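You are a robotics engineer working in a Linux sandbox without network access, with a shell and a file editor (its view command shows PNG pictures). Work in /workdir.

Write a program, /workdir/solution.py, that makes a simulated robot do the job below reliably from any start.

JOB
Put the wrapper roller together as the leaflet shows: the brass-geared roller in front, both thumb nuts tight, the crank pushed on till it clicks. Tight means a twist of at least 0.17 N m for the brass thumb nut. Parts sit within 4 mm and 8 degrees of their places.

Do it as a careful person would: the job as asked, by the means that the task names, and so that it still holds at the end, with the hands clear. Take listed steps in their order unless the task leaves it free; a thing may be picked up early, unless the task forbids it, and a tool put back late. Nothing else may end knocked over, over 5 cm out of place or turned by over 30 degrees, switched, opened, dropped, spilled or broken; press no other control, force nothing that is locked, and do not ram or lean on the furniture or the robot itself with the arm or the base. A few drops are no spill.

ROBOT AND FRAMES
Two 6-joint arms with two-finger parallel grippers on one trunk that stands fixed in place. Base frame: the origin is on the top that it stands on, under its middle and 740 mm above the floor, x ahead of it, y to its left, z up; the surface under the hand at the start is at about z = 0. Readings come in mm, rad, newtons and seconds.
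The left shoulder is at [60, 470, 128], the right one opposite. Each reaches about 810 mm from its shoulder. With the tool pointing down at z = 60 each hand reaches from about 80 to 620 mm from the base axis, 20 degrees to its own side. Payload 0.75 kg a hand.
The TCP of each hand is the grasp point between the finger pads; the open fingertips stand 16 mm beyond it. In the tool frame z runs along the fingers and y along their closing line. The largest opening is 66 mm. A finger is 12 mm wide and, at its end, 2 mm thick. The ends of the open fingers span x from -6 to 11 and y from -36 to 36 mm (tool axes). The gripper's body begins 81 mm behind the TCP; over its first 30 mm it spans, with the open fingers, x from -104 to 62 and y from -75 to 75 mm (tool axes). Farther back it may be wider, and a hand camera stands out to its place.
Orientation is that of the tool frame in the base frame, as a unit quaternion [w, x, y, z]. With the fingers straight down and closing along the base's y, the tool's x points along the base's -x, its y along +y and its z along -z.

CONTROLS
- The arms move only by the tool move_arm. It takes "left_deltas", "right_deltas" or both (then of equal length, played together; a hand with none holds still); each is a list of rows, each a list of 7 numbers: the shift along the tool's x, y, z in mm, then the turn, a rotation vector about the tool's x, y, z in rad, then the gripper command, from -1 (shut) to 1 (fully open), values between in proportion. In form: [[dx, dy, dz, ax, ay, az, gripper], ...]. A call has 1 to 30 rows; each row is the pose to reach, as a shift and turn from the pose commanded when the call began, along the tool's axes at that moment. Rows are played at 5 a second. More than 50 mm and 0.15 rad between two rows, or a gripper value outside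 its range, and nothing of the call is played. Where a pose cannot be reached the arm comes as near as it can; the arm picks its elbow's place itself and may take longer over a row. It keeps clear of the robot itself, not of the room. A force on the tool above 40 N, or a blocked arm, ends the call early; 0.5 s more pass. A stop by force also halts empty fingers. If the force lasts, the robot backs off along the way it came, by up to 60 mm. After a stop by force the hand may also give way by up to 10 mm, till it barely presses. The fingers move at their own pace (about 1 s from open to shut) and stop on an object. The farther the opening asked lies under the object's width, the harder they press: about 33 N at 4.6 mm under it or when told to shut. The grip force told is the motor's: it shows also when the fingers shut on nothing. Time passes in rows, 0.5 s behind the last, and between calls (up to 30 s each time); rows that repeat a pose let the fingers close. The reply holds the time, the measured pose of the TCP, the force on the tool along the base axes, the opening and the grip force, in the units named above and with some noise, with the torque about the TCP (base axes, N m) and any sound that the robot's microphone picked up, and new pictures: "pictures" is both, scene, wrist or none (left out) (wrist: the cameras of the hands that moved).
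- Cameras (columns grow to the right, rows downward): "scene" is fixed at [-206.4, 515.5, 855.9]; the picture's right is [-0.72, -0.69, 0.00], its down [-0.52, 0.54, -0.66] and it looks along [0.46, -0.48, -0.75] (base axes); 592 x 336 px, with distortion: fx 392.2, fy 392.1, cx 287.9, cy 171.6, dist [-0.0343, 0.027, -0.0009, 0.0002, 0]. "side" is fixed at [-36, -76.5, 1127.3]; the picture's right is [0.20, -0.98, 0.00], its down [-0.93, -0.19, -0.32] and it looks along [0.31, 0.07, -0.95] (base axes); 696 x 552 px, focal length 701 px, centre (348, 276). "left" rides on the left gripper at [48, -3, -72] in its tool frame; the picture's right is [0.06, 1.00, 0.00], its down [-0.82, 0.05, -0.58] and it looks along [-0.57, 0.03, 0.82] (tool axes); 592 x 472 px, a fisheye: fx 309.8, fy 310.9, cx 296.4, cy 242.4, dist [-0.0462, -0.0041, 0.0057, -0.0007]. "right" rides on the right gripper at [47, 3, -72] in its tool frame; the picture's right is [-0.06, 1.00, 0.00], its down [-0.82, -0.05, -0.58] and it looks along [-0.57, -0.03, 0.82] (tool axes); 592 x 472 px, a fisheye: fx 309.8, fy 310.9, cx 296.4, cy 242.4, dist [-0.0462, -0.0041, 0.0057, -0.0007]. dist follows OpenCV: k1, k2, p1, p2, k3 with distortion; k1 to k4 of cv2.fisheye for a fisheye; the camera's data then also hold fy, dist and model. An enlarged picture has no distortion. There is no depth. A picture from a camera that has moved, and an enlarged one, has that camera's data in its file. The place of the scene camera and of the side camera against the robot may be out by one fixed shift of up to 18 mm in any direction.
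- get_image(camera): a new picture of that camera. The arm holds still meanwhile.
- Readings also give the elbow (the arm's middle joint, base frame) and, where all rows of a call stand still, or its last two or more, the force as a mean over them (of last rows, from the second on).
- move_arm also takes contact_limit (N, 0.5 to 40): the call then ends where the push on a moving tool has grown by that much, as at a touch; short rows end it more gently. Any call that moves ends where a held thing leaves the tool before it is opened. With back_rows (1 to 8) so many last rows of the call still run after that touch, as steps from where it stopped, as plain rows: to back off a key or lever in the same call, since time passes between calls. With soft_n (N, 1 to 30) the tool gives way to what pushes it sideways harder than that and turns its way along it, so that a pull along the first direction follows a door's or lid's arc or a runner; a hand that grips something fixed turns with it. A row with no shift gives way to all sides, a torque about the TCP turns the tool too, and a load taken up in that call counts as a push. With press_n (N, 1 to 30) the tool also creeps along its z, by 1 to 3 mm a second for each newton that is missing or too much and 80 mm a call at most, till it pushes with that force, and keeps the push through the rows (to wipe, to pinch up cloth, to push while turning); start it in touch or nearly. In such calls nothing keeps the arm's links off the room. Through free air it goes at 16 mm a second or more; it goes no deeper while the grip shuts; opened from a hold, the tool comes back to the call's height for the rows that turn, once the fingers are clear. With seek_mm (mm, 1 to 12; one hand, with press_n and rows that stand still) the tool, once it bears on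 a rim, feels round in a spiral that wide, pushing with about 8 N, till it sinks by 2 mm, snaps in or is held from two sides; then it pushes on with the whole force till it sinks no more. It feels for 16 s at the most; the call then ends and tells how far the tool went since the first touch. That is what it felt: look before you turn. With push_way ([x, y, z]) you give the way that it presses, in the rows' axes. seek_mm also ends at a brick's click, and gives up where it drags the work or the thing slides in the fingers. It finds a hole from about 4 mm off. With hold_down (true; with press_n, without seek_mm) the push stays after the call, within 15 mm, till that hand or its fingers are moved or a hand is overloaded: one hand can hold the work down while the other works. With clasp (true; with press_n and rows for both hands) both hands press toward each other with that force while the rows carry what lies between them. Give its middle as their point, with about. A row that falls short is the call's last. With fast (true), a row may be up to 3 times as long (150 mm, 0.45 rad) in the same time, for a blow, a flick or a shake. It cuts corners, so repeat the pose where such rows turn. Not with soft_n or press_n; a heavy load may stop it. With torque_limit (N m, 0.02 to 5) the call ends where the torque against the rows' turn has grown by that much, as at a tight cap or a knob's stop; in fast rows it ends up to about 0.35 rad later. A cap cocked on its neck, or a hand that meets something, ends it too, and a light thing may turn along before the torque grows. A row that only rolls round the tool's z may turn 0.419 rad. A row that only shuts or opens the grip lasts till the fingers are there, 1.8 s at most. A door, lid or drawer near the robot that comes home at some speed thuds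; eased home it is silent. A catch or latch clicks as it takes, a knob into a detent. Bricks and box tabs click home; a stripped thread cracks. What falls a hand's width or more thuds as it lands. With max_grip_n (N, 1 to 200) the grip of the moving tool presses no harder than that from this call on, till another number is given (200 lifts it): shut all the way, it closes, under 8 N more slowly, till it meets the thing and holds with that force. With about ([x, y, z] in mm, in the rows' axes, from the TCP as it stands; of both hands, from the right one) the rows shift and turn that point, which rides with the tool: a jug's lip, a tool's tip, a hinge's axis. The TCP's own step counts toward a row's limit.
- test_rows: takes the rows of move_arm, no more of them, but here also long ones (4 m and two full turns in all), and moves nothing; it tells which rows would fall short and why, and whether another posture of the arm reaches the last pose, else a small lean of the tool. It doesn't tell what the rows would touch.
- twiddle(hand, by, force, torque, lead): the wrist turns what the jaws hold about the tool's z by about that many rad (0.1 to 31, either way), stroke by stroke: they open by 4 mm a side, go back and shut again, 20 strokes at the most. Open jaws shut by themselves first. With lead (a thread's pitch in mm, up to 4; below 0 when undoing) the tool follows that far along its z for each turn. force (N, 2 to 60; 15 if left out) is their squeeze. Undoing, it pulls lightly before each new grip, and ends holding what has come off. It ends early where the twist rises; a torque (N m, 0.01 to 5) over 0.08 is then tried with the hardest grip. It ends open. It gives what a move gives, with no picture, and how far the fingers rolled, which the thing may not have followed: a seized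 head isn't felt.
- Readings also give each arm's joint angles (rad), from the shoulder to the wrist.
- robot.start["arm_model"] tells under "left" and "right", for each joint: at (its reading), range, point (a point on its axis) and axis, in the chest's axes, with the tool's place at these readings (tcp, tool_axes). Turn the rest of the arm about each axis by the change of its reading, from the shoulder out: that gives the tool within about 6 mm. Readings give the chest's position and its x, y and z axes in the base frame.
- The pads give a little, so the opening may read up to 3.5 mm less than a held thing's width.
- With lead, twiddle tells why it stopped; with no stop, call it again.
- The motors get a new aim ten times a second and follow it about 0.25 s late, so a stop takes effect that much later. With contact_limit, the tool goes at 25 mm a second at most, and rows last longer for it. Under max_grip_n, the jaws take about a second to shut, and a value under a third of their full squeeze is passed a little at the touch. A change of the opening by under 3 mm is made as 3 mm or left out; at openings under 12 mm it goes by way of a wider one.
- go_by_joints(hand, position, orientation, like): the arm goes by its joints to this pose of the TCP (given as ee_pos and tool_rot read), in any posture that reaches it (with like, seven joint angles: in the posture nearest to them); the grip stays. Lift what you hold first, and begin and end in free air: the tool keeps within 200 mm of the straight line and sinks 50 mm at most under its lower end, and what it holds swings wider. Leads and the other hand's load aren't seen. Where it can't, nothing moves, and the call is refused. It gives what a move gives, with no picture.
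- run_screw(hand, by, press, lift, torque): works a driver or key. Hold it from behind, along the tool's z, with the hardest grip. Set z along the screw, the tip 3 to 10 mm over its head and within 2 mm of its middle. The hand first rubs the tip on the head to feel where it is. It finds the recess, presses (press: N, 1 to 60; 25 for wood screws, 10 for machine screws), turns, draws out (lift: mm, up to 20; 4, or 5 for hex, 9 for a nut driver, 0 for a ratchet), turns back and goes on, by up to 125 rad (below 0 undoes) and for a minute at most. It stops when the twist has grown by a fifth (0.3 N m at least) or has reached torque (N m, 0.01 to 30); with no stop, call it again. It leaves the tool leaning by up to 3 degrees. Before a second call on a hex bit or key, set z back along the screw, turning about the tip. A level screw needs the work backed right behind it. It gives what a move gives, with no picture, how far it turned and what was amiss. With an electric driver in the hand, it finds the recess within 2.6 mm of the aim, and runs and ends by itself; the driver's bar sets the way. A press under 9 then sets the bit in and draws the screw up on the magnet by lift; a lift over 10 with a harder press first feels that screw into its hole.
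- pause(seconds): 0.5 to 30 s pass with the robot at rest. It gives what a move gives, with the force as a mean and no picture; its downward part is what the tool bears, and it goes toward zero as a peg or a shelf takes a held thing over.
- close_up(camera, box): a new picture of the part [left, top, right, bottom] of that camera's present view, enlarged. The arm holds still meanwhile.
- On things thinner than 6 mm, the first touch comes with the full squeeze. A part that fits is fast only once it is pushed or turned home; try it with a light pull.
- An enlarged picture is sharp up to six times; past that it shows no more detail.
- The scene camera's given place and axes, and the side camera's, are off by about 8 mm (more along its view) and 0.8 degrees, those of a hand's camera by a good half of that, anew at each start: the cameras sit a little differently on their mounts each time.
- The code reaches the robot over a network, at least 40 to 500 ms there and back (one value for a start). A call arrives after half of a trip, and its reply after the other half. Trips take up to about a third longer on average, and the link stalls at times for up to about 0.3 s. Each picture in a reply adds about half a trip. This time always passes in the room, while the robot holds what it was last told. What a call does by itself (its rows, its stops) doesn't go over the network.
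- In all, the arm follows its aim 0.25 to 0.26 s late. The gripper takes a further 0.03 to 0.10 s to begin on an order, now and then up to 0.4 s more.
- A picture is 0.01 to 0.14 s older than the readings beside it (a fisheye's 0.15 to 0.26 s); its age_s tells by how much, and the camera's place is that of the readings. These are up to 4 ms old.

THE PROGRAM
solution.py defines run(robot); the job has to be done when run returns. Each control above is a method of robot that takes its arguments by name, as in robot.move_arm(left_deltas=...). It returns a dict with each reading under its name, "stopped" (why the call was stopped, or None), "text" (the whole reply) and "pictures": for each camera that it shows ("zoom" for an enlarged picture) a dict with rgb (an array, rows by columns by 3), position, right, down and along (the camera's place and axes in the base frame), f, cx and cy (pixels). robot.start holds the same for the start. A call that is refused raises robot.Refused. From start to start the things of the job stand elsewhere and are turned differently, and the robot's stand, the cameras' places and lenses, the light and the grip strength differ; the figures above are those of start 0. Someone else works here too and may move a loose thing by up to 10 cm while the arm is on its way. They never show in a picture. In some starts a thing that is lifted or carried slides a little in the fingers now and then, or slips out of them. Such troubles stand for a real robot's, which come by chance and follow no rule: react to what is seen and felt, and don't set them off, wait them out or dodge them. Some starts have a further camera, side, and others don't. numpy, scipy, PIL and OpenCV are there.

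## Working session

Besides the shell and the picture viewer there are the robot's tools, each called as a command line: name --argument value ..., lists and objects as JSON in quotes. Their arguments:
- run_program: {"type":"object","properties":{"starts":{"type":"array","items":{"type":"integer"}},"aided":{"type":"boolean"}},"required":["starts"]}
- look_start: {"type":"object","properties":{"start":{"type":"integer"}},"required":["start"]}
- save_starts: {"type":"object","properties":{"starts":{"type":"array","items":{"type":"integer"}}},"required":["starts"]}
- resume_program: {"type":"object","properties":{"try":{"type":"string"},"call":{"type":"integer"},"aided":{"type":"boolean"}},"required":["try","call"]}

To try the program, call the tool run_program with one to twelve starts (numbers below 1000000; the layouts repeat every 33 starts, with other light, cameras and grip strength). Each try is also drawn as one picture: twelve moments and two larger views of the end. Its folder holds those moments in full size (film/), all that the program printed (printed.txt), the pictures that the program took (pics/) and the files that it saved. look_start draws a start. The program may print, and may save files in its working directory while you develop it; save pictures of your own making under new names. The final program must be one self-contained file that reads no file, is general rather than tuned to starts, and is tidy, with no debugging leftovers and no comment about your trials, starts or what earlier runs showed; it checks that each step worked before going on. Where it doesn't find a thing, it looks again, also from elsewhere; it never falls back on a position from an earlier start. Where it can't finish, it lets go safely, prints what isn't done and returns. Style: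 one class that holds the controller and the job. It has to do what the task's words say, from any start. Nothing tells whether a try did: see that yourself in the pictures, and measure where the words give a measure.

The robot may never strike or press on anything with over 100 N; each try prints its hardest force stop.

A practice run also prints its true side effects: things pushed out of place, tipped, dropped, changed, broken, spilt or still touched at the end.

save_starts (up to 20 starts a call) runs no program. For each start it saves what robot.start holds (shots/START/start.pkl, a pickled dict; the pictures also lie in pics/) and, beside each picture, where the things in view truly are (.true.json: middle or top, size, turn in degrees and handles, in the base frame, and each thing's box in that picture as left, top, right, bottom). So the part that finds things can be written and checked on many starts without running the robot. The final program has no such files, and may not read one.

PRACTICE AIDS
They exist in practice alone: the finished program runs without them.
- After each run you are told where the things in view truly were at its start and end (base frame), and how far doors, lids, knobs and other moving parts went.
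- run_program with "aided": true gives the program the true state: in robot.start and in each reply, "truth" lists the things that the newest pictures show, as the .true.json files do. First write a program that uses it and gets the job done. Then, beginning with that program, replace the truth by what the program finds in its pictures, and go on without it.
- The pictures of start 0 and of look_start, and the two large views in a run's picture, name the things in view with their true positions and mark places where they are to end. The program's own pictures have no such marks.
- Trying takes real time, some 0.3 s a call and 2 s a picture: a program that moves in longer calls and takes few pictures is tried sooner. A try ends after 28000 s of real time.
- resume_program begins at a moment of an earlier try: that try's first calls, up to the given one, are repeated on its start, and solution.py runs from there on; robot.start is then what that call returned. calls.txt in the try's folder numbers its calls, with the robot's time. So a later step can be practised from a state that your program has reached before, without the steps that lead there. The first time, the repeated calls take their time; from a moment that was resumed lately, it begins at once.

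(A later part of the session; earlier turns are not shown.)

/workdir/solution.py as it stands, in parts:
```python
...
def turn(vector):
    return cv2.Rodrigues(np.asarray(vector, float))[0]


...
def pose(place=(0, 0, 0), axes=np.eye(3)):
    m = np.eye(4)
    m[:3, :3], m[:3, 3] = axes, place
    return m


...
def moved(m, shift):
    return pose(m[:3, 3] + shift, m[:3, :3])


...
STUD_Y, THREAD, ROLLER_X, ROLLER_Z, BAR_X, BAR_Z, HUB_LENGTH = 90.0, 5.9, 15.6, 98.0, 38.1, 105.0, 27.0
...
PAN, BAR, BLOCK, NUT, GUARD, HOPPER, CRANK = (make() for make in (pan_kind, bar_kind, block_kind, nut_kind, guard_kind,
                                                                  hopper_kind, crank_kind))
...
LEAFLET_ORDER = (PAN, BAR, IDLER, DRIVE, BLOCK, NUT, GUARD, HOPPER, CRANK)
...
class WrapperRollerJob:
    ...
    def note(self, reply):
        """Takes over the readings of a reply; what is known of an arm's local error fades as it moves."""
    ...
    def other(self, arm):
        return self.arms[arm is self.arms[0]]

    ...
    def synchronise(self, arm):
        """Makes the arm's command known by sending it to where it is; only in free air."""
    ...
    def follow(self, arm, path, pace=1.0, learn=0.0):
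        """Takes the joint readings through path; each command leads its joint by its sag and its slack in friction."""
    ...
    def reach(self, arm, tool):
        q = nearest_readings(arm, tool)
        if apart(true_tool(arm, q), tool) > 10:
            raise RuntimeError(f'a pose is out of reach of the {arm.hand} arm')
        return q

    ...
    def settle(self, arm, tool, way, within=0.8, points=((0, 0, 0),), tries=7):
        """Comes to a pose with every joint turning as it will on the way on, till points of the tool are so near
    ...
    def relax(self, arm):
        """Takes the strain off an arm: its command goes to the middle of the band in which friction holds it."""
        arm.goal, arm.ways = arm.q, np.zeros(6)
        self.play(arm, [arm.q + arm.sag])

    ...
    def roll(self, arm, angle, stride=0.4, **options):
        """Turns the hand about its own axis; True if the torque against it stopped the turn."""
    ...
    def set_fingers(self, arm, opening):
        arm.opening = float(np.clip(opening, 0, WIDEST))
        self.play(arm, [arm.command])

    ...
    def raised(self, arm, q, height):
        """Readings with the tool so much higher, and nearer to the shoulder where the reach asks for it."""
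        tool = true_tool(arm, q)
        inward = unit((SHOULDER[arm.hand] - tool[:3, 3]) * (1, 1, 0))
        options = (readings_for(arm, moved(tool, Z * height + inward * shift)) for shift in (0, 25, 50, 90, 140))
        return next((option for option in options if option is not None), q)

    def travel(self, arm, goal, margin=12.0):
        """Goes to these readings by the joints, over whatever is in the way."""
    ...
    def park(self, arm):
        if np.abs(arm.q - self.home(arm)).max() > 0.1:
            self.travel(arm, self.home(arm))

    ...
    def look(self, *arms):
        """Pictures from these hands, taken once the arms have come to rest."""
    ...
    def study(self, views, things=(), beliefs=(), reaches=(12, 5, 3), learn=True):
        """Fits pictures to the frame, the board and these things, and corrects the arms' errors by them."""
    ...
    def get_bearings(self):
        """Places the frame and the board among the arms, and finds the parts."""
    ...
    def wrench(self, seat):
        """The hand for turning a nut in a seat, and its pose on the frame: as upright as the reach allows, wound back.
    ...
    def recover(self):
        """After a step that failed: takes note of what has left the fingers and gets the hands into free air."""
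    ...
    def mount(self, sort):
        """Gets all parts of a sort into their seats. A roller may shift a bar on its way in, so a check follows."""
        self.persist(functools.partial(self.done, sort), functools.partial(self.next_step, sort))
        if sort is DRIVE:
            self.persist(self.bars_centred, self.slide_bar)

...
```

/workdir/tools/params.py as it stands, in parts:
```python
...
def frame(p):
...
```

```bash
cd /workdir && cat tools/main_twist.py; echo ------; cat tools/harness.py; echo -----; cat runs/046_start225/log.txt | cut -c1-220 | head -90; grep -n "PROOFS\|^SNUG\|^STROKE\|WOUND_BACK =" solution.py | head
```

```text
import sys; sys.path.insert(0,'/workdir/tools')
from harness import *
def run(robot):
    s=Dev(robot); s.resume()
    for stud in NUT.seats:
        seat=moved(stud,-Z*THREAD); arm,hold=s.wrench(seat)
        s.park(s.other(arm)); arm.opening=46
        s.travel(arm,s.reach(arm,s.frame.pose@hold@pose(-Z*15))); s.study(s.look(arm))
        tool=s.frame.pose@hold@pose(axes=turn(Z*1.5))
        s.roll(arm,1.5)
        s.settle(arm,tool,tool[:3,2],1.0,tries=5); s.relax(arm)
        def tq(): return -np.dot(s.reply[arm.hand+'_ft_torque'],arm.read[:3,2])
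        def yaw():
            s.robot.get_image(camera=arm.hand)
            n=[t for t in s.robot.truth if 'nut' in t['name'].split()]
            return min(n,key=lambda t:abs(t['centre'][1]-tool[1,3]))['yaw']
        y0=yaw()
        def creep(n,tag,d=0.02):
            out=[]
            for k in range(n):
                s.roll(arm,d); t=[tq()]; s.note(s.robot.pause(seconds=0.5)); t.append(tq()); y=yaw() if tag!='free' else y0
                out.append('%.2f@%d'%(np.mean(t),(y-y0+180)%360-180))
                if abs(tq())>0.5: break
            s.log('TW',arm.hand,tag,' '.join(out))
        creep(4,'free',-0.05)
        s.set_fingers(arm,0); creep(14,'undo',-0.05); creep(20,'redo',0.05)
        s.set_fingers(arm,38); s.relax(arm)
        s.follow(arm,[s.raised(arm,arm.q,15),s.raised(arm,arm.q,50)],0.4)
------
"""dev harness: logs, checkpoints"""
import sys,time,pickle,traceback
sys.path.insert(0,'/workdir/tools')
import lib
from lib import *
def fmt(a):
    if isinstance(a,(float,np.floating)): return '%.2f'%a
    if isinstance(a,np.ndarray) and a.shape==(6,): return '['+' '.join('%.1f'%x for x in a*[1,1,1,57.3,57.3,57.3])+']'
    if isinstance(a,np.ndarray) and a.shape==(4,4): return fmt(twist_of(a))
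    if isinstance(a,(list,tuple,np.ndarray)): return '['+' '.join(fmt(x) for x in a)+']'
    return str(a)
class Spy:
    def __init__(s,robot): s.r=robot; s.n=0; s.pics=0; s.truth=robot.start.get('truth'); s.start=robot.start; s.Refused=robot.Refused; s.time=0; s.last=None
    def __getattr__(s,name):
        f=getattr(s.r,name)
        def call(**kw):
            s.n+=1; r=f(**kw); s.time=r.get('time_s',s.time); s.last=r
            if r.get('pictures'): s.pics+=1
            odd=[l for l in r.get('text','').split('\n') if l.split(':')[0] not in s.start and not any(w in l for w in ('stops so far','mean force','joints allow','stopped in row'))]
            keys=[(k,r[k]) for k in r if k not in s.start and not any(w in k for w in ('stops so far','mean force','joints allow','stopped in row'))]
            if (odd or keys) and name!='get_image': print('%4d %4.0f'%(s.n,s.time),'ODD',name,odd,keys,file=s.out)
            if r.get('truth'): s.truth=r['truth']
            return r
        return call
class Dev(WrapperRollerJob):
    def __init__(s,robot):
        s.out=open('log.txt','w',buffering=1); s.traces=[]; s.snaps=[]; s.t0=time.time()
        spy=Spy(robot); spy.out=s.out; super().__init__(spy)
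    def log(s,*a): print('%4d %4.0f'%(s.robot.n,s.robot.time),*map(fmt,a),file=s.out)
    def trace(s,arm,learn): s.traces.append(dict(n=s.robot.n,hand=arm.hand,goal=arm.goal,q=arm.q,cmd=arm.command,learn=learn,sag=arm.sag,ways=arm.ways,held=arm.held.sort.name if arm.held else None,force=s.reply[arm.hand+'_ft_force']))
    def keep(s,v):
        v.n=s.robot.n; cv2.imwrite('look%04d.png'%v.n,v.rgb[...,::-1])
    def snap(s,views,things,expected):
        th=[s.frame,s.board,*things]
        s.log('  study',' '.join('%s%d %s'%(v.carrier.arm.hand[0],v.n,fmt(twist_of(inverse(e)@v.carrier.pose))) for v,e in zip(views,expected)),' '.join('%s:%.2f/%d'%(t.sort.name[:5] if hasattr(t,'sort') else 'fb'[t is s.board],getattr(t,'support',0),getattr(t,'count',0)) for t in th))
        for view,e in zip(views,expected):
            p=s.other(view.carrier.arm)
            s.snaps.append(dict(n=view.n,view={k:v for k,v in vars(view).items() if k not in('rgb','soft','blinds','carrier','shows')},carrier=view.carrier.pose,q=view.carrier.q,gap=view.carrier.gap,hand=view.carrier.arm.hand,expected=e,partner=(p.hand,p.q,s.tool(p),p.gap),
            things=[(t.sort.name if hasattr(t,'sort') else 'board',t.pose) for t in th],screens=[(t.sort.name,t.pose) for t in s.things if not any(t is o for o in things)]))
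    def true(s,name):
        """true place of things of that name, in the true frame's axes"""
        T=s.robot.truth or []; fr=[t for t in T if 'frame' in t['name']]
        if not fr: return None
        R=turn(Z*(fr[0]['yaw']+90)*DEG); o=np.array(fr[0]['centre'])-R@(0,14,77)
        return ' '.join('T%s yaw %d tilt %d'%(np.round(R.T@(np.array(t['centre'])-o)).astype(int).tolist(),t['yaw'],t['tilt']) for t in T if name.split()[0] in t['name'].split())+' frame %s %d'%(fr[0]['centre'][:2],fr[0]['yaw'])
    def mark(s,name):
        s.log('MARK',name)
        def th(t): return dict(sort=t.sort.name,pose=t.pose,seat=t.seat,**{k:v for k,v in vars(t).items() if k in('tight','done','tries','origin','propped')})
        idx=lambda t:None if t is None else [k for k,o in enumerate(s.things) if o is t][0]
        st=dict(things=[th(t) for t in s.things],frame=s.frame.pose,fcov=s.frame.covariance,board=s.board.pose,arms=[{**vars(a),'held':idx(a.held),'view':NS(**{**vars(a.view),'soft':None,'blinds':(),'carrier':None})} for a in s.arms],n=s.robot.n,time=s.robot.time,name=name,clicked=s.clicked,last_place=s.last_place)
        pickle.dump(st,open('mark_%04d.pkl'%s.robot.n,'wb'))
    def resume(s):
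        """restores the state saved at the moment robot.start is from"""
        st0=s.robot.start
        if st0['time_s']<1: return False
        for f in sorted(glob.glob('/workdir/runs/*/mark_*.pkl'))[::-1]:
            st=pickle.load(open(f,'rb'))
            if abs(st['time']-st0['time_s'])<0.6 and all(np.abs(a['read'][:3,3]-st0[a['hand']+'_ee_pos']).max()<1.5 for a in st['arms']): break
        else: raise Exception('no mark for %s'%st0['time_s'])
        K={k.name:k for k in LEAFLET_ORDER}
        s.things=[NS(**{'tight':False,'propped':False,'origin':t['pose'],**t,'sort':K[t['sort']],'form':K[t['sort']].form}) for t in st['things']]
        s.frame=NS(form=FRAME,pose=st['frame'],covariance=st['fcov'],support=0,count=0); s.board=NS(form=BOARD,pose=st['board'],support=0,count=0)
        s.last_place=st.get('last_place'); s.missed=[]; s.arms=[NS(**{'misses':[],'grasp':NS(width=a.get('width'),cost=0),**a,'held':None if a['held'] is None else s.things[a['held']]}) for a in st['arms']]
        s.clicked=st.get('clicked',False); s.robot.n=st['n']; s.robot.time=st['time']; s.note(st0); s.log('resumed',f,st['name']); return True
    def go(s):
        try:
            if not s.resume(): s.run()
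            else:
                try:
                    for sort in LEAFLET_ORDER: s.mount(sort)
                except (RuntimeError,LookupError) as e: print('Stopped:',e)
                s.withdraw(); print([sort.name for sort in LEAFLET_ORDER if not s.done(sort)])
        except Exception: s.log(traceback.format_exc()[-1500:]); print(traceback.format_exc()[-300:])
        finally: s.save()
    def save(s):
        pickle.dump(dict(traces=s.traces,snaps=s.snaps),open('dev.pkl','wb'))
        print('calls',s.robot.n,'pics',s.robot.pics,'real %.0f cpu %.0f'%(time.time()-s.t0,time.process_time()))
-----
 509 1034 resumed /workdir/runs/044_start225/mark_0509.pkl step guard
 512 1038   study l512 [0.3 -0.1 -0.6 -0.0 0.0 0.0] f:0.91/43 b:0.98/135
 513 1040     roll 1.50 [-0.84 90.95 173.32] 1.27 45.80 0.08 
 519 1049     roll -0.05 [0.28 90.56 155.38] 1.30 45.80 -0.13 
 521 1051     roll -0.05 [0.10 90.35 155.55] 1.34 45.80 -0.09 
 523 1054     roll -0.05 [-0.17 90.16 155.85] 1.40 45.80 -0.08 
 525 1056     roll -0.05 [0.54 90.36 156.01] 1.45 45.80 -0.08 
 526 1058 TW left free -0.11@0 -0.09@0 -0.07@0 -0.10@0
 528 1060     roll -0.05 [0.19 90.13 156.08] 1.48 22.40 -0.38 
 531 1064     roll -0.05 [0.43 90.42 155.99] 1.54 22.50 -0.37 
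 534 1067     roll -0.05 [0.19 90.37 155.94] 1.58 22.50 -0.33 
 537 1070     roll -0.05 [0.09 90.20 155.97] 1.64 22.50 -0.29 
 540 1073     roll -0.05 [0.18 90.48 155.89] 1.69 22.40 -0.23 
 543 1076     roll -0.05 [-0.11 90.18 155.87] 1.74 22.40 -0.20 
 546 1080     roll -0.05 [0.20 90.43 155.85] 1.79 22.10 -0.17 
 549 1083     roll -0.05 [0.01 90.23 155.84] 1.84 21.80 -0.09 
 552 1086     roll -0.05 [0.34 90.72 155.85] 1.89 21.70 -0.21 
 555 1089     roll -0.05 [0.17 90.41 155.86] 1.93 21.40 -0.34 
 558 1093     roll -0.05 [-0.23 90.08 155.76] 1.98 21.60 -0.46 
 561 1096     roll -0.05 [-0.17 90.05 155.77] 2.04 21.60 -0.39 
 564 1099     roll -0.05 [-0.16 90.06 155.77] 2.08 21.60 -0.34 
 567 1102     roll -0.05 [-0.16 90.06 155.76] 2.13 21.60 -0.27 
 569 1104 TW left undo -0.31@0 -0.28@1 -0.26@1 -0.24@1 -0.19@2 -0.17@2 -0.12@2 -0.06@2 -0.16@2 -0.27@2 -0.38@3 -0.32@6 -0.26@8 -0.23@11
 570 1105     roll 0.05 [-0.11 89.71 155.71] 2.11 21.60 0.26 
 573 1108     roll 0.05 [-0.26 89.53 155.75] 2.06 21.40 0.28 
 576 1112     roll 0.05 [-0.17 89.32 155.64] 2.02 21.40 0.36 
 579 1115     roll 0.05 [-0.22 89.45 155.77] 1.97 21.60 0.38 
 582 1118     roll 0.05 [-0.19 89.39 155.72] 1.92 21.60 0.38 
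 585 1121     roll 0.05 [-0.28 89.17 155.74] 1.87 21.70 0.48 
 588 1124     roll 0.05 [-0.42 89.11 155.72] 1.82 21.80 0.49 
 591 1128     roll 0.05 [-0.75 88.83 156.14] 1.77 21.80 0.50 
 594 1131     roll 0.05 [-1.07 88.53 156.13] 1.72 22.10 0.44 
 597 1134     roll 0.05 [-1.67 88.10 155.85] 1.67 22.20 0.37 
 600 1138     roll 0.05 [-2.30 87.93 155.94] 1.61 22.10 0.16 
 603 1141     roll 0.05 [-2.80 87.52 156.12] 1.56 21.80 0.20 
 606 1144     roll 0.05 [-3.39 87.55 155.92] 1.51 21.60 0.19 
 609 1147     roll 0.05 [-4.03 87.21 155.87] 1.46 21.30 0.15 
 612 1151     roll 0.05 [-4.71 86.91 155.93] 1.41 21.10 0.26 
 615 1154     roll 0.05 [-5.38 86.85 155.88] 1.36 21.10 0.34 
 618 1157     roll 0.05 [-5.72 86.96 155.86] 1.32 21.10 0.34 
 621 1160     roll 0.05 [-6.48 86.84 156.03] 1.26 20.50 0.28 
 624 1164     roll 0.05 [-7.01 87.00 155.75] 1.21 20.30 0.13 
 627 1167     roll 0.05 [-7.43 87.07 155.69] 1.17 19.90 0.34 
 629 1168 TW left redo 0.22@11 0.25@10 0.31@8 0.32@7 0.33@5 0.41@3 0.42@2 0.41@1 0.36@1 0.32@0 0.13@0 0.18@0 0.16@0 0.14@0 0.23@0 0.30@0 0.29@0 0.25@0 0.13@0 0.26@0
 637 1187   study r637 [0.2 0.2 -0.6 -0.1 -0.1 -0.0] f:0.57/48 b:0.93/97
 638 1190     roll 1.50 [-6.62 -86.25 170.67] -1.25 45.60 0.06 
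 643 1196     roll -0.05 [-0.10 -90.86 156.09] -1.29 45.60 -0.05 
 645 1199     roll -0.05 [-0.26 -90.76 156.27] -1.35 45.60 -0.06 
 647 1201     roll -0.05 [-0.36 -91.62 156.25] -1.40 45.60 -0.04 
 649 1204     roll -0.05 [-0.61 -91.66 156.57] -1.45 45.60 -0.07 
 650 1205 TW right free -0.06@0 -0.08@0 -0.06@0 -0.07@0
 652 1208     roll -0.05 [-0.23 -90.79 156.67] -1.48 21.60 -0.41 
 655 1211     roll -0.05 [-0.14 -90.81 156.67] -1.53 21.60 -0.36 
 658 1214     roll -0.05 [-0.13 -90.81 156.66] -1.58 21.60 -0.25 
 661 1218     roll -0.05 [-0.11 -90.81 156.66] -1.64 21.60 -0.25 
 664 1221     roll -0.05 [-0.02 -90.73 156.64] -1.69 21.60 -0.17 
 667 1224     roll -0.05 [0.06 -90.66 156.64] -1.74 21.60 -0.17 
 670 1227     roll -0.05 [0.05 -90.75 156.68] -1.79 21.60 -0.16 
 673 1230     roll -0.05 [-0.07 -90.65 156.62] -1.84 21.60 -0.10 
 676 1234     roll -0.05 [0.03 -90.70 156.77] -1.90 21.60 -0.09 
 679 1237     roll -0.05 [0.10 -90.58 156.73] -1.94 21.60 -0.11 
 682 1240     roll -0.05 [0.12 -90.58 156.72] -1.99 21.60 -0.09 
 685 1243     roll -0.05 [0.07 -90.64 156.76] -2.04 21.60 -0.09 
 688 1247     roll -0.05 [0.10 -90.62 156.71] -2.09 21.60 -0.05 
 691 1250     roll -0.05 [0.13 -90.60 156.76] -2.14 21.60 -0.13 
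 693 1251 TW right undo -0.32@2 -0.29@5 -0.21@7 -0.20@10 -0.16@13 -0.13@16 -0.14@19 -0.10@22 -0.11@26 -0.11@28 -0.10@31 -0.10@34 -0.07@37 -0.12@40
 694 1253     roll 0.05 [0.03 -90.60 156.71] -2.11 21.60 0.12 
 697 1256     roll 0.05 [-0.05 -90.67 156.77] -2.06 21.60 0.09 
 700 1259     roll 0.05 [0.03 -90.67 156.75] -2.01 21.60 0.09 
 703 1263     roll 0.05 [-0.05 -90.73 156.71] -1.96 21.60 0.14 
 706 1266     roll 0.05 [-0.08 -90.65 156.75] -1.90 21.60 0.08 
 709 1269     roll 0.05 [-0.09 -90.65 156.75] -1.86 21.60 0.11 
 712 1273     roll 0.05 [-0.16 -90.79 156.71] -1.81 21.60 0.13 
 715 1276     roll 0.05 [-0.17 -90.79 156.70] -1.76 21.60 0.13 
 718 1279     roll 0.05 [-0.28 -90.80 156.75] -1.71 21.60 0.13 
 721 1282     roll 0.05 [-0.29 -90.79 156.75] -1.66 21.60 0.17 
 724 1285     roll 0.05 [-0.39 -90.78 156.75] -1.61 21.40 0.23 
 727 1288     roll 0.05 [-0.57 -90.77 156.76] -1.56 21.40 0.27 
 730 1292     roll 0.05 [-0.65 -90.63 156.78] -1.51 21.40 0.31 
 733 1295     roll 0.05 [-0.72 -90.49 156.70] -1.47 21.60 0.37 
 736 1298     roll 0.05 [-0.79 -90.44 156.69] -1.42 21.60 0.37 
 739 1301     roll 0.05 [-0.80 -90.43 156.69] -1.37 21.60 0.46 
 742 1304     roll 0.05 [-0.72 -90.51 156.69] -1.32 21.70 0.46 
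 745 1308     roll 0.05 [-0.49 -90.81 156.69] -1.27 21.80 0.45 
 748 1311     roll 0.05 [-0.29 -91.14 156.68] -1.22 22.00 0.44 
 751 1314     roll 0.05 [-0.15 -91.80 156.76] -1.16 22.10 0.43 
 753 1316 TW right redo 0.08@38 0.07@35 0.09@32 0.10@30 0.08@27 0.11@24 0.11@22 0.13@19 0.11@16 0.17@14 0.19@11 0.23@9 0.26@7 0.30@5 0.30@4 0.36@2 0.38@0 0.36@-2 0.36@-2 0.33@-3
921:WOUND_BACK, STROKE, SNUG, PROOFS = 2.75, 5.2, 0.13, (0.26, 0.24, 0.22, 0.2)
1919:        snug, proofs = False, itertools.chain(PROOFS, itertools.repeat(PROOFS[-1]))
```

```bash
cd /workdir && grep -n "^LEAFLET_ORDER" solution.py && cat > tools/main_twist2.py <<'EOF'
import sys; sys.path.insert(0, '/workdir')
import final_061 as F
from final_061 import *
class Check(WrapperRollerJob):
    def measure(s, stud, out):
        seat = moved(stud, -Z * THREAD); arm, hold = s.wrench(seat)
        s.park(s.other(arm)); arm.opening = 46
        s.travel(arm, s.reach(arm, s.frame.pose @ hold @ pose(-Z * 15))); s.study(s.look(arm))
        tool = s.frame.pose @ hold @ pose(axes=turn(Z * 2.5))
        s.roll(arm, 2.5)
        s.settle(arm, tool, tool[:3, 2], 1.0, tries=5); s.relax(arm)
        def tq(): return -np.dot(s.reply[arm.hand + '_ft_torque'], arm.read[:3, 2])
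        def yaw():
            T = s.robot.get_image(camera=arm.hand)['truth']
            n = [t for t in T if 'nut' in t['name'].split()]
            return min(n, key=lambda t: abs(t['centre'][1] - tool[1, 3]))['yaw']
        y0 = yaw()
        def creep(n, tag, d, stop):
            rows = []
            for k in range(n):
                s.roll(arm, d); t = [tq()]; s.note(s.robot.pause(seconds=0.5)); t.append(tq())
                y = (yaw() - y0 + 180) % 360 - 180
                rows.append('%.2f@%d' % (np.mean(t), y))
                if abs(tq()) > 0.55 or stop(y): break
            print(arm.hand, tag, ' '.join(rows), file=out, flush=True)
        s.set_fingers(arm, 0)
        creep(30, 'undo', -0.06, lambda y: y >= 42)
        creep(24, 'redo', 0.06, lambda y: y <= 0)
        s.set_fingers(arm, 38); s.relax(arm)
        s.follow(arm, [s.raised(arm, arm.q, 15), s.raised(arm, arm.q, 50)], 0.4)
def run(robot):
    s = Check(robot); out = open('twist.txt', 'w')
    try:
        for arm in s.arms: s.synchronise(arm)
        for arm in s.arms: s.park(arm)
        s.get_bearings()
        for sort in LEAFLET_ORDER:
            s.mount(sort)
            if sort is NUT: break
        for stud in NUT.seats:
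            try: s.measure(stud, out)
            except RuntimeError as e:
                print('measure:', e); s.recover()
    except Exception as e:
        print('Stopped:', repr(e))
EOF
cp tools/main_twist2.py solution.py && python3 -c "import solution; print('ok')"
```

```text
388:LEAFLET_ORDER = (PAN, BAR, IDLER, DRIVE, BLOCK, NUT, GUARD, HOPPER, CRANK)
ok
```

run_program --starts '[409,412,414,416,423,426]' --aided true

```text
start 409: the program ran to its end; ended at 1247 s after 782 calls; force stops 0; side effects: none; picture: runs/062_start409/film.png
truly, at the start (base frame, mm): steel flour pan middle [236.0, 322.0, 18.0], turned 83.0 degrees; white wiper bar middle [515.0, -340.0, 23.0], turned -90.0 degrees; drive roller middle [490.0, 231.0, 25.0], turned 0.0 degrees; blue bearing block middle [271.0, -36.0, 23.0], turned -22.0 degrees; white wiper bar middle [470.0, -340.0, 23.0], turned -90.0 degrees; idler roller middle [420.0, 242.0, 25.0], turned 0.0 degrees; blue bearing block middle [128.0, -178.0, 15.0], turned -40.0 degrees; yellow hopper middle [272.0, -462.0, 30.0], turned -108.0 degrees; grey gear guard middle [375.0, -245.0, 58.0], turned -90.0 degrees; brass thumb nut middle [275.0, -135.0, 17.0], turned -90.0 degrees; brass thumb nut middle [288.0, -199.0, 17.0], turned -89.0 degrees; crank middle [400.0, -367.0, 19.0], turned 0.0 degrees; red roller frame middle [415.0, -36.0, 77.0], turned -90.0 degrees; green drying board middle [385.0, -50.0, 11.0], turned -90.0 degrees; wrapper roller leaflet middle [640.0, -50.0, 133.0], turned -90.0 degrees
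truly, at the end (base frame, mm): steel flour pan middle [414.0, -50.0, 31.0], turned -90.0 degrees; white wiper bar middle [378.0, -52.0, 105.0], turned -90.0 degrees; drive roller middle [399.0, -55.0, 98.0], turned 0.0 degrees; blue bearing block middle [415.0, 40.0, 118.0], turned 90.0 degrees; white wiper bar middle [453.0, -51.0, 105.0], turned 90.0 degrees; idler roller middle [431.0, -45.0, 98.0], turned 180.0 degrees; blue bearing block middle [415.0, -141.0, 118.0], turned 90.0 degrees; yellow hopper middle [270.0, -463.0, 29.0], turned -107.0 degrees; grey gear guard middle [375.0, -245.0, 58.0], turned -90.0 degrees; brass thumb nut middle [415.0, 40.0, 142.0], turned -111.0 degrees; brass thumb nut middle [415.0, -140.0, 142.0], turned -101.0 degrees; crank middle [400.0, -368.0, 19.0], turned 0.0 degrees; red roller frame middle [415.0, -36.0, 77.0], turned -90.0 degrees; green drying board middle [385.0, -50.0, 11.0], turned -90.0 degrees; wrapper roller leaflet middle [640.0, -50.0, 133.0], turned -90.0 degrees

start 412: the program ran to its end; ended at 1354 s after 931 calls; force stops 0; side effects: none; picture: runs/062_start412/film.png
truly, at the start (base frame, mm): steel flour pan middle [237.0, 303.0, 18.0], turned 91.0 degrees; white wiper bar middle [515.0, -340.0, 23.0], turned -90.0 degrees; drive roller middle [490.0, 231.0, 25.0], turned 0.0 degrees; blue bearing block middle [217.0, 114.0, 19.0], turned -53.0 degrees; white wiper bar middle [470.0, -340.0, 23.0], turned -90.0 degrees; idler roller middle [420.0, 242.0, 25.0], turned 0.0 degrees; blue bearing block middle [176.0, -67.0, 15.0], turned -85.0 degrees; yellow hopper middle [231.0, -457.0, 26.0], turned -72.0 degrees; grey gear guard middle [375.0, -245.0, 58.0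], turned -90.0 degrees; brass thumb nut middle [278.0, -69.0, 17.0], turned 7.0 degrees; brass thumb nut middle [262.0, -257.0, 17.0], turned 130.0 degrees; crank middle [400.0, -367.0, 19.0], turned 0.0 degrees; delivery label middle [295.0, -700.0, 75.0], turned -90.0 degrees; label feeder middle [321.0, -700.0, 38.0], turned -90.0 degrees; red roller frame middle [415.0, -36.0, 77.0], turned -90.0 degrees; green drying board middle [385.0, -50.0, 11.0], turned -90.0 degrees
truly, at the end (base frame, mm): steel flour pan middle [413.0, -51.0, 31.0], turned -90.0 degrees; white wiper bar middle [453.0, -52.0, 105.0], turned -90.0 degrees; drive roller middle [399.0, -55.0, 98.0], turned 0.0 degrees; blue bearing block middle [415.0, 39.0, 118.0], turned -87.0 degrees; white wiper bar middle [377.0, -50.0, 105.0], turned 90.0 degrees; idler roller middle [431.0, -44.0, 98.0], turned -180.0 degrees; blue bearing block middle [414.0, -140.0, 118.0], turned 90.0 degrees; yellow hopper middle [230.0, -457.0, 26.0], turned -72.0 degrees; grey gear guard middle [375.0, -245.0, 58.0], turned -90.0 degrees; brass thumb nut middle [415.0, -140.0, 142.0], turned -33.0 degrees; brass thumb nut middle [415.0, 40.0, 142.0], turned -136.0 degrees; crank middle [400.0, -368.0, 19.0], turned 0.0 degrees; red roller frame middle [415.0, -36.0, 77.0], turned -90.0 degrees; green drying board middle [385.0, -50.0, 11.0], turned -90.0 degrees; wrapper roller leaflet middle [645.0, -13.0, 133.0], turned -90.0 degrees
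Mishap: the right arm was stopped: stopped in row 6 (right hand): the held thing left the tool; the commanded pose is now the measured one
Mishap: the left arm was stopped: stopped in row 5 (left hand): the held thing left the tool; the commanded pose is now the measured one
Mishap: the left arm was stopped: stopped in row 1 (left hand): the held thing left the tool; the commanded pose is now the measured one
Mishap: a nut did not get tight
Mishap: a nut did not get tight

start 414: the program ran to its end; ended at 1157 s after 708 calls; force stops 0; side effects: none; picture: runs/062_start414/film.png
truly, at the start (base frame, mm): steel flour pan middle [252.0, 304.0, 18.0], turned -114.0 degrees; white wiper bar middle [515.0, -290.0, 23.0], turned -90.0 degrees; drive roller middle [490.0, 281.0, 25.0], turned 0.0 degrees; blue bearing block middle [164.0, -18.0, 15.0], turned -73.0 degrees; white wiper bar middle [470.0, -290.0, 23.0], turned -90.0 degrees; idler roller middle [420.0, 292.0, 25.0], turned 0.0 degrees; blue bearing block middle [126.0, 109.0, 15.0], turned 166.0 degrees; yellow hopper middle [255.0, -351.0, 30.0], turned 23.0 degrees; grey gear guard middle [375.0, -195.0, 58.0], turned -90.0 degrees; brass thumb nut middle [274.0, -66.0, 17.0], turned 79.0 degrees; brass thumb nut middle [256.0, -144.0, 17.0], turned 36.0 degrees; crank middle [400.0, -317.0, 19.0], turned 0.0 degrees; red roller frame middle [415.0, 14.0, 77.0], turned -90.0 degrees; green drying board middle [385.0, 0.0, 11.0], turned -90.0 degrees; wrapper roller leaflet middle [637.0, 0.0, 133.0], turned -90.0 degrees
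truly, at the end (base frame, mm): steel flour pan middle [413.0, 1.0, 31.0], turned -90.0 degrees; white wiper bar middle [377.0, 0.0, 105.0], turned -90.0 degrees; drive roller middle [399.0, -4.0, 98.0], turned 0.0 degrees; blue bearing block middle [415.0, 90.0, 118.0], turned 90.0 degrees; white wiper bar middle [453.0, 0.0, 105.0], turned -90.0 degrees; idler roller middle [430.0, 5.0, 98.0], turned 180.0 degrees; blue bearing block middle [415.0, -89.0, 118.0], turned 90.0 degrees; yellow hopper middle [255.0, -351.0, 30.0], turned 23.0 degrees; grey gear guard middle [375.0, -195.0, 58.0], turned -90.0 degrees; brass thumb nut middle [415.0, 90.0, 142.0], turned 75.0 degrees; brass thumb nut middle [415.0, -90.0, 142.0], turned -157.0 degrees; crank middle [400.0, -317.0, 19.0], turned 0.0 degrees; red roller frame middle [415.0, 14.0, 77.0], turned -90.0 degrees; green drying board middle [385.0, 0.0, 11.0], turned -90.0 degrees; wrapper roller leaflet middle [637.0, 0.0, 133.0], turned -90.0 degrees

start 416: the program ran to its end; ended at 1338 s after 830 calls; force stops 0; side effects: none; picture: runs/062_start416/film.png
truly, at the start (base frame, mm): steel flour pan middle [309.0, 368.0, 18.0], turned -67.0 degrees; white wiper bar middle [515.0, -290.0, 23.0], turned -90.0 degrees; drive roller middle [490.0, 281.0, 25.0], turned 0.0 degrees; blue bearing block middle [154.0, -63.0, 15.0], turned 107.0 degrees; white wiper bar middle [470.0, -290.0, 23.0], turned -90.0 degrees; idler roller middle [420.0, 292.0, 25.0], turned 0.0 degrees; blue bearing block middle [83.0, 105.0, 15.0], turned -51.0 degrees; yellow hopper middle [247.0, -385.0, 26.0], turned 162.0 degrees; grey gear guard middle [375.0, -195.0, 58.0], turned -90.0 degrees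; brass thumb nut middle [275.0, -85.0, 17.0], turned -90.0 degrees; brass thumb nut middle [267.0, -165.0, 17.0], turned 118.0 degrees; crank middle [400.0, -317.0, 19.0], turned 0.0 degrees; delivery label middle [295.0, -650.0, 75.0], turned -90.0 degrees; label feeder middle [321.0, -650.0, 38.0], turned -90.0 degrees; prawn dumpling pack middle [125.0, -665.0, 20.0], turned -87.0 degrees; red roller frame middle [415.0, 14.0, 77.0], turned -90.0 degrees
truly, at the end (base frame, mm): steel flour pan middle [413.0, 1.0, 31.0], turned 90.0 degrees; white wiper bar middle [377.0, 0.0, 105.0], turned -90.0 degrees; drive roller middle [399.0, -4.0, 98.0], turned 0.0 degrees; blue bearing block middle [415.0, 91.0, 118.0], turned -90.0 degrees; white wiper bar middle [453.0, 1.0, 105.0], turned -90.0 degrees; idler roller middle [431.0, 5.0, 98.0], turned 180.0 degrees; blue bearing block middle [415.0, -90.0, 118.0], turned 90.0 degrees; yellow hopper middle [247.0, -386.0, 26.0], turned 162.0 degrees; grey gear guard middle [375.0, -195.0, 58.0], turned -90.0 degrees; brass thumb nut middle [415.0, 90.0, 142.0], turned -101.0 degrees; brass thumb nut middle [415.0, -90.0, 142.0], turned 64.0 degrees; crank middle [400.0, -318.0, 19.0], turned 0.0 degrees; red roller frame middle [415.0, 14.0, 77.0], turned -90.0 degrees; green drying board middle [385.0, 0.0, 11.0], turned -90.0 degrees; wrapper roller leaflet middle [637.0, 0.0, 133.0], turned -90.0 degrees

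start 423: the program ran to its end; ended at 1349 s after 805 calls; force stops 0; side effects: none; picture: runs/062_start423/film.png
truly, at the start (base frame, mm): steel flour pan middle [235.0, 303.0, 18.0], turned -14.0 degrees; white wiper bar middle [515.0, -290.0, 23.0], turned -90.0 degrees; drive roller middle [490.0, 281.0, 25.0], turned 0.0 degrees; blue bearing block middle [278.0, 27.0, 23.0], turned -101.0 degrees; white wiper bar middle [470.0, -290.0, 23.0], turned -90.0 degrees; idler roller middle [420.0, 292.0, 25.0], turned 0.0 degrees; blue bearing block middle [148.0, -40.0, 15.0], turned -18.0 degrees; yellow hopper middle [247.0, -344.0, 30.0], turned 3.0 degrees; grey gear guard middle [375.0, -195.0, 58.0], turned -90.0 degrees; brass thumb nut middle [270.0, -24.0, 17.0], turned 128.0 degrees; brass thumb nut middle [289.0, -206.0, 17.0], turned 5.0 degrees; crank middle [400.0, -317.0, 19.0], turned 0.0 degrees; red roller frame middle [415.0, 14.0, 77.0], turned -90.0 degrees; green drying board middle [385.0, 0.0, 11.0], turned -90.0 degrees; wrapper roller leaflet middle [637.0, 0.0, 133.0], turned -90.0 degrees
truly, at the end (base frame, mm): steel flour pan middle [413.0, -1.0, 31.0], turned 90.0 degrees; white wiper bar middle [376.0, 1.0, 105.0], turned -90.0 degrees; drive roller middle [399.0, -5.0, 98.0], turned 0.0 degrees; blue bearing block middle [414.0, -89.0, 118.0], turned -90.0 degrees; white wiper bar middle [452.0, -1.0, 105.0], turned -90.0 degrees; idler roller middle [431.0, 5.0, 98.0], turned 180.0 degrees; blue bearing block middle [414.0, 91.0, 118.0], turned 90.0 degrees; yellow hopper middle [247.0, -344.0, 30.0], turned 3.0 degrees; grey gear guard middle [375.0, -195.0, 58.0], turned -90.0 degrees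; brass thumb nut middle [415.0, 90.0, 142.0], turned 11.0 degrees; brass thumb nut middle [415.0, -90.0, 142.0], turned 56.0 degrees; crank middle [400.0, -317.0, 19.0], turned 0.0 degrees; red roller frame middle [415.0, 14.0, 77.0], turned -90.0 degrees; green drying board middle [385.0, 0.0, 11.0], turned -90.0 degrees; wrapper roller leaflet middle [637.0, 0.0, 133.0], turned -90.0 degrees
Mishap: the bar is not in its seat

start 426: the program ran to its end; ended at 1169 s after 779 calls; force stops 0; side effects: none; picture: runs/062_start426/film.png
truly, at the start (base frame, mm): steel flour pan middle [222.0, 327.0, 17.0], turned 121.0 degrees; white wiper bar middle [515.0, -290.0, 23.0], turned -90.0 degrees; drive roller middle [490.0, 281.0, 25.0], turned 0.0 degrees; blue bearing block middle [257.0, 162.0, 23.0], turned 144.0 degrees; white wiper bar middle [470.0, -290.0, 23.0], turned -90.0 degrees; idler roller middle [420.0, 292.0, 25.0], turned 0.0 degrees; blue bearing block middle [237.0, 56.0, 23.0], turned -8.0 degrees; yellow hopper middle [192.0, -323.0, 28.0], turned 167.0 degrees; grey gear guard middle [375.0, -195.0, 58.0], turned -90.0 degrees; brass thumb nut middle [272.0, -30.0, 17.0], turned -148.0 degrees; brass thumb nut middle [275.0, -155.0, 17.0], turned -90.0 degrees; crank middle [400.0, -317.0, 19.0], turned 0.0 degrees; red roller frame middle [415.0, 14.0, 77.0], turned -90.0 degrees; green drying board middle [385.0, 0.0, 11.0], turned -90.0 degrees; wrapper roller leaflet middle [637.0, 0.0, 133.0], turned -90.0 degrees
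truly, at the end (base frame, mm): steel flour pan middle [414.0, 1.0, 31.0], turned -90.0 degrees; white wiper bar middle [377.0, 0.0, 105.0], turned -90.0 degrees; drive roller middle [399.0, -4.0, 98.0], turned 0.0 degrees; blue bearing block middle [415.0, -89.0, 118.0], turned 90.0 degrees; white wiper bar middle [454.0, 0.0, 105.0], turned -90.0 degrees; idler roller middle [431.0, 6.0, 98.0], turned -180.0 degrees; blue bearing block middle [415.0, 91.0, 118.0], turned 90.0 degrees; yellow hopper middle [192.0, -323.0, 27.0], turned 167.0 degrees; grey gear guard middle [375.0, -195.0, 58.0], turned -90.0 degrees; brass thumb nut middle [415.0, 90.0, 142.0], turned 104.0 degrees; brass thumb nut middle [415.0, -90.0, 142.0], turned 27.0 degrees; crank middle [400.0, -317.0, 19.0], turned 0.0 degrees; red roller frame middle [415.0, 14.0, 77.0], turned -90.0 degrees; green drying board middle [385.0, 0.0, 11.0], turned -90.0 degrees; wrapper roller leaflet middle [637.0, 0.0, 133.0], turned -90.0 degrees
```

```bash
cd /workdir && cp final_061.py solution.py && for s in 409 412 414 416 423 426; do echo "== $s"; cat runs/062_start$s/twist.txt; done
```

```text
== 409
left undo -0.36@2 -0.31@5 -0.26@9 -0.17@12 -0.18@16 -0.14@19 -0.12@23 -0.11@26 -0.09@30 -0.09@33 -0.12@37 -0.08@41 -0.10@44
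left redo 0.07@41 0.09@38 0.08@35 0.07@32 0.13@28 0.10@25 0.10@22 0.13@19 0.15@16 0.20@13 0.26@10 0.24@8 0.29@6 0.32@4 0.41@2 0.45@0
right undo -0.26@0 -0.23@0 -0.22@0 -0.14@1 -0.13@1 -0.24@1 -0.37@1 -0.35@4 -0.28@8 -0.23@11 -0.16@15 -0.13@18 -0.13@22 -0.12@25 -0.10@29 -0.13@32 -0.09@36 -0.12@40 -0.14@43
right redo 0.11@40 0.09@37 0.10@34 0.10@30 0.10@27 0.08@24 0.13@21 0.14@17 0.21@14 0.28@11 0.32@9 0.31@7 0.43@5 0.42@2 0.43@0
== 412
left undo -0.10@0 -0.33@0 -0.41@1 -0.37@2 -0.33@5 -0.30@9 -0.26@12 -0.20@16 -0.16@20 -0.17@23 -0.13@27 -0.14@30 -0.13@34 -0.12@37 -0.15@41 -0.13@44
left redo 0.09@42 0.12@39 0.11@35 0.11@32 0.10@29 0.14@26 0.17@22 0.17@19 0.18@16 0.24@14 0.26@12 0.29@10 0.38@7 0.39@6 0.42@4 0.44@2 0.40@2 0.35@2 0.29@2 0.24@1 0.25@1 0.29@1 0.38@1 0.41@1
right undo -0.29@0 -0.27@0 -0.22@0 -0.21@1 -0.16@1 -0.24@1 -0.34@1 -0.31@4 -0.26@8 -0.20@11 -0.17@15 -0.17@18 -0.17@21 -0.14@25 -0.12@29 -0.14@32 -0.14@36 -0.14@39 -0.14@43
right redo 0.12@40 0.10@37 0.13@33 0.12@30 0.12@26 0.12@23 0.15@20 0.15@16 0.22@13 0.24@10 0.27@8 0.35@5 0.37@3 0.41@1 0.47@-1
== 414
left undo -0.27@1 -0.24@4 -0.20@7 -0.16@11 -0.13@14 -0.12@17 -0.10@21 -0.14@25 -0.10@28 -0.12@31 -0.09@35 -0.10@39 -0.10@42
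left redo 0.08@39 0.06@36 0.09@32 0.12@29 0.10@26 0.12@22 0.13@19 0.13@15 0.15@12 0.19@9 0.23@7 0.31@4 0.31@2 0.35@0
right undo -0.28@3 -0.20@6 -0.17@10 -0.13@13 -0.09@17 -0.11@21 -0.07@24 -0.11@28 -0.10@31 -0.10@35 -0.08@38 -0.10@42
right redo 0.06@39 0.08@36 0.06@33 0.06@29 0.07@26 0.11@23 0.11@20 0.11@16 0.16@13 0.19@10 0.21@8 0.26@5 0.29@3 0.34@1 0.37@-1
== 416
left undo -0.21@0 -0.41@1 -0.35@4 -0.31@7 -0.26@11 -0.19@14 -0.18@18 -0.15@21 -0.13@25 -0.12@28 -0.12@32 -0.11@35 -0.09@39 -0.13@42
left redo 0.13@40 0.10@37 0.12@33 0.11@30 0.12@27 0.13@23 0.12@20 0.18@17 0.22@14 0.28@11 0.31@8 0.34@6 0.39@4 0.44@1 0.47@-1
right undo -0.22@1 -0.28@1 -0.25@4 -0.23@8 -0.20@11 -0.16@15 -0.12@18 -0.12@22 -0.09@26 -0.12@29 -0.13@33 -0.13@36 -0.11@39 -0.10@43
right redo 0.13@41 0.10@37 0.12@34 0.11@30 0.11@27 0.12@23 0.12@20 0.13@17 0.19@14 0.20@11 0.23@8 0.27@6 0.33@4 0.38@2 0.38@0
== 423
left undo -0.14@0 -0.12@0 -0.26@1 -0.38@1 -0.31@5 -0.26@8 -0.21@12 -0.16@15 -0.14@19 -0.16@23 -0.09@26 -0.11@29 -0.15@33 -0.11@37 -0.12@40 -0.13@44
left redo 0.13@41 0.12@38 0.10@34 0.12@31 0.12@28 0.13@24 0.17@21 0.16@18 0.19@15 0.24@11 0.28@9 0.30@6 0.34@4 0.40@1 0.44@-1
right undo -0.30@3 -0.27@6 -0.19@9 -0.17@13 -0.13@17 -0.10@20 -0.09@24 -0.10@28 -0.09@31 -0.08@35 -0.09@39 -0.11@43
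right redo 0.10@40 0.05@37 0.07@34 0.06@31 0.09@27 0.07@24 0.11@21 0.12@17 0.14@15 0.17@12 0.20@10 0.23@8 0.25@6 0.28@5 0.32@3 0.36@1 0.38@0
== 426
left undo -0.36@1 -0.43@1 -0.31@2 -0.29@2 -0.28@3 -0.23@3 -0.17@3 -0.15@3 -0.32@3 -0.34@5 -0.28@9 -0.22@12 -0.19@16 -0.15@19 -0.16@23 -0.12@26 -0.12@30 -0.10@33 -0.11@36 -0.13@40 -0.11@44
left redo 0.09@41 0.11@38 0.11@34 0.13@30 0.12@27 0.12@24 0.14@20 0.19@17 0.24@14 0.27@11 0.32@8 0.37@5 0.42@3 0.45@1 0.48@-1
right undo -0.29@0 -0.30@2 -0.26@6 -0.20@9 -0.14@13 -0.14@16 -0.12@20 -0.12@23 -0.10@26 -0.10@30 -0.11@33 -0.09@37 -0.10@40 -0.10@44
right redo 0.10@41 0.12@38 0.10@34 0.14@31 0.10@28 0.12@24 0.12@21 0.16@17 0.13@14 0.16@11 0.25@7 0.31@4 0.33@2 0.38@0
```

```bash
cd /workdir && cmp solution.py final_061.py && echo restored; ls runs | sed 's/.*start//' | sort -n | uniq | awk '$1>=460' | tr '\n' ' '
```

```text
restored
```

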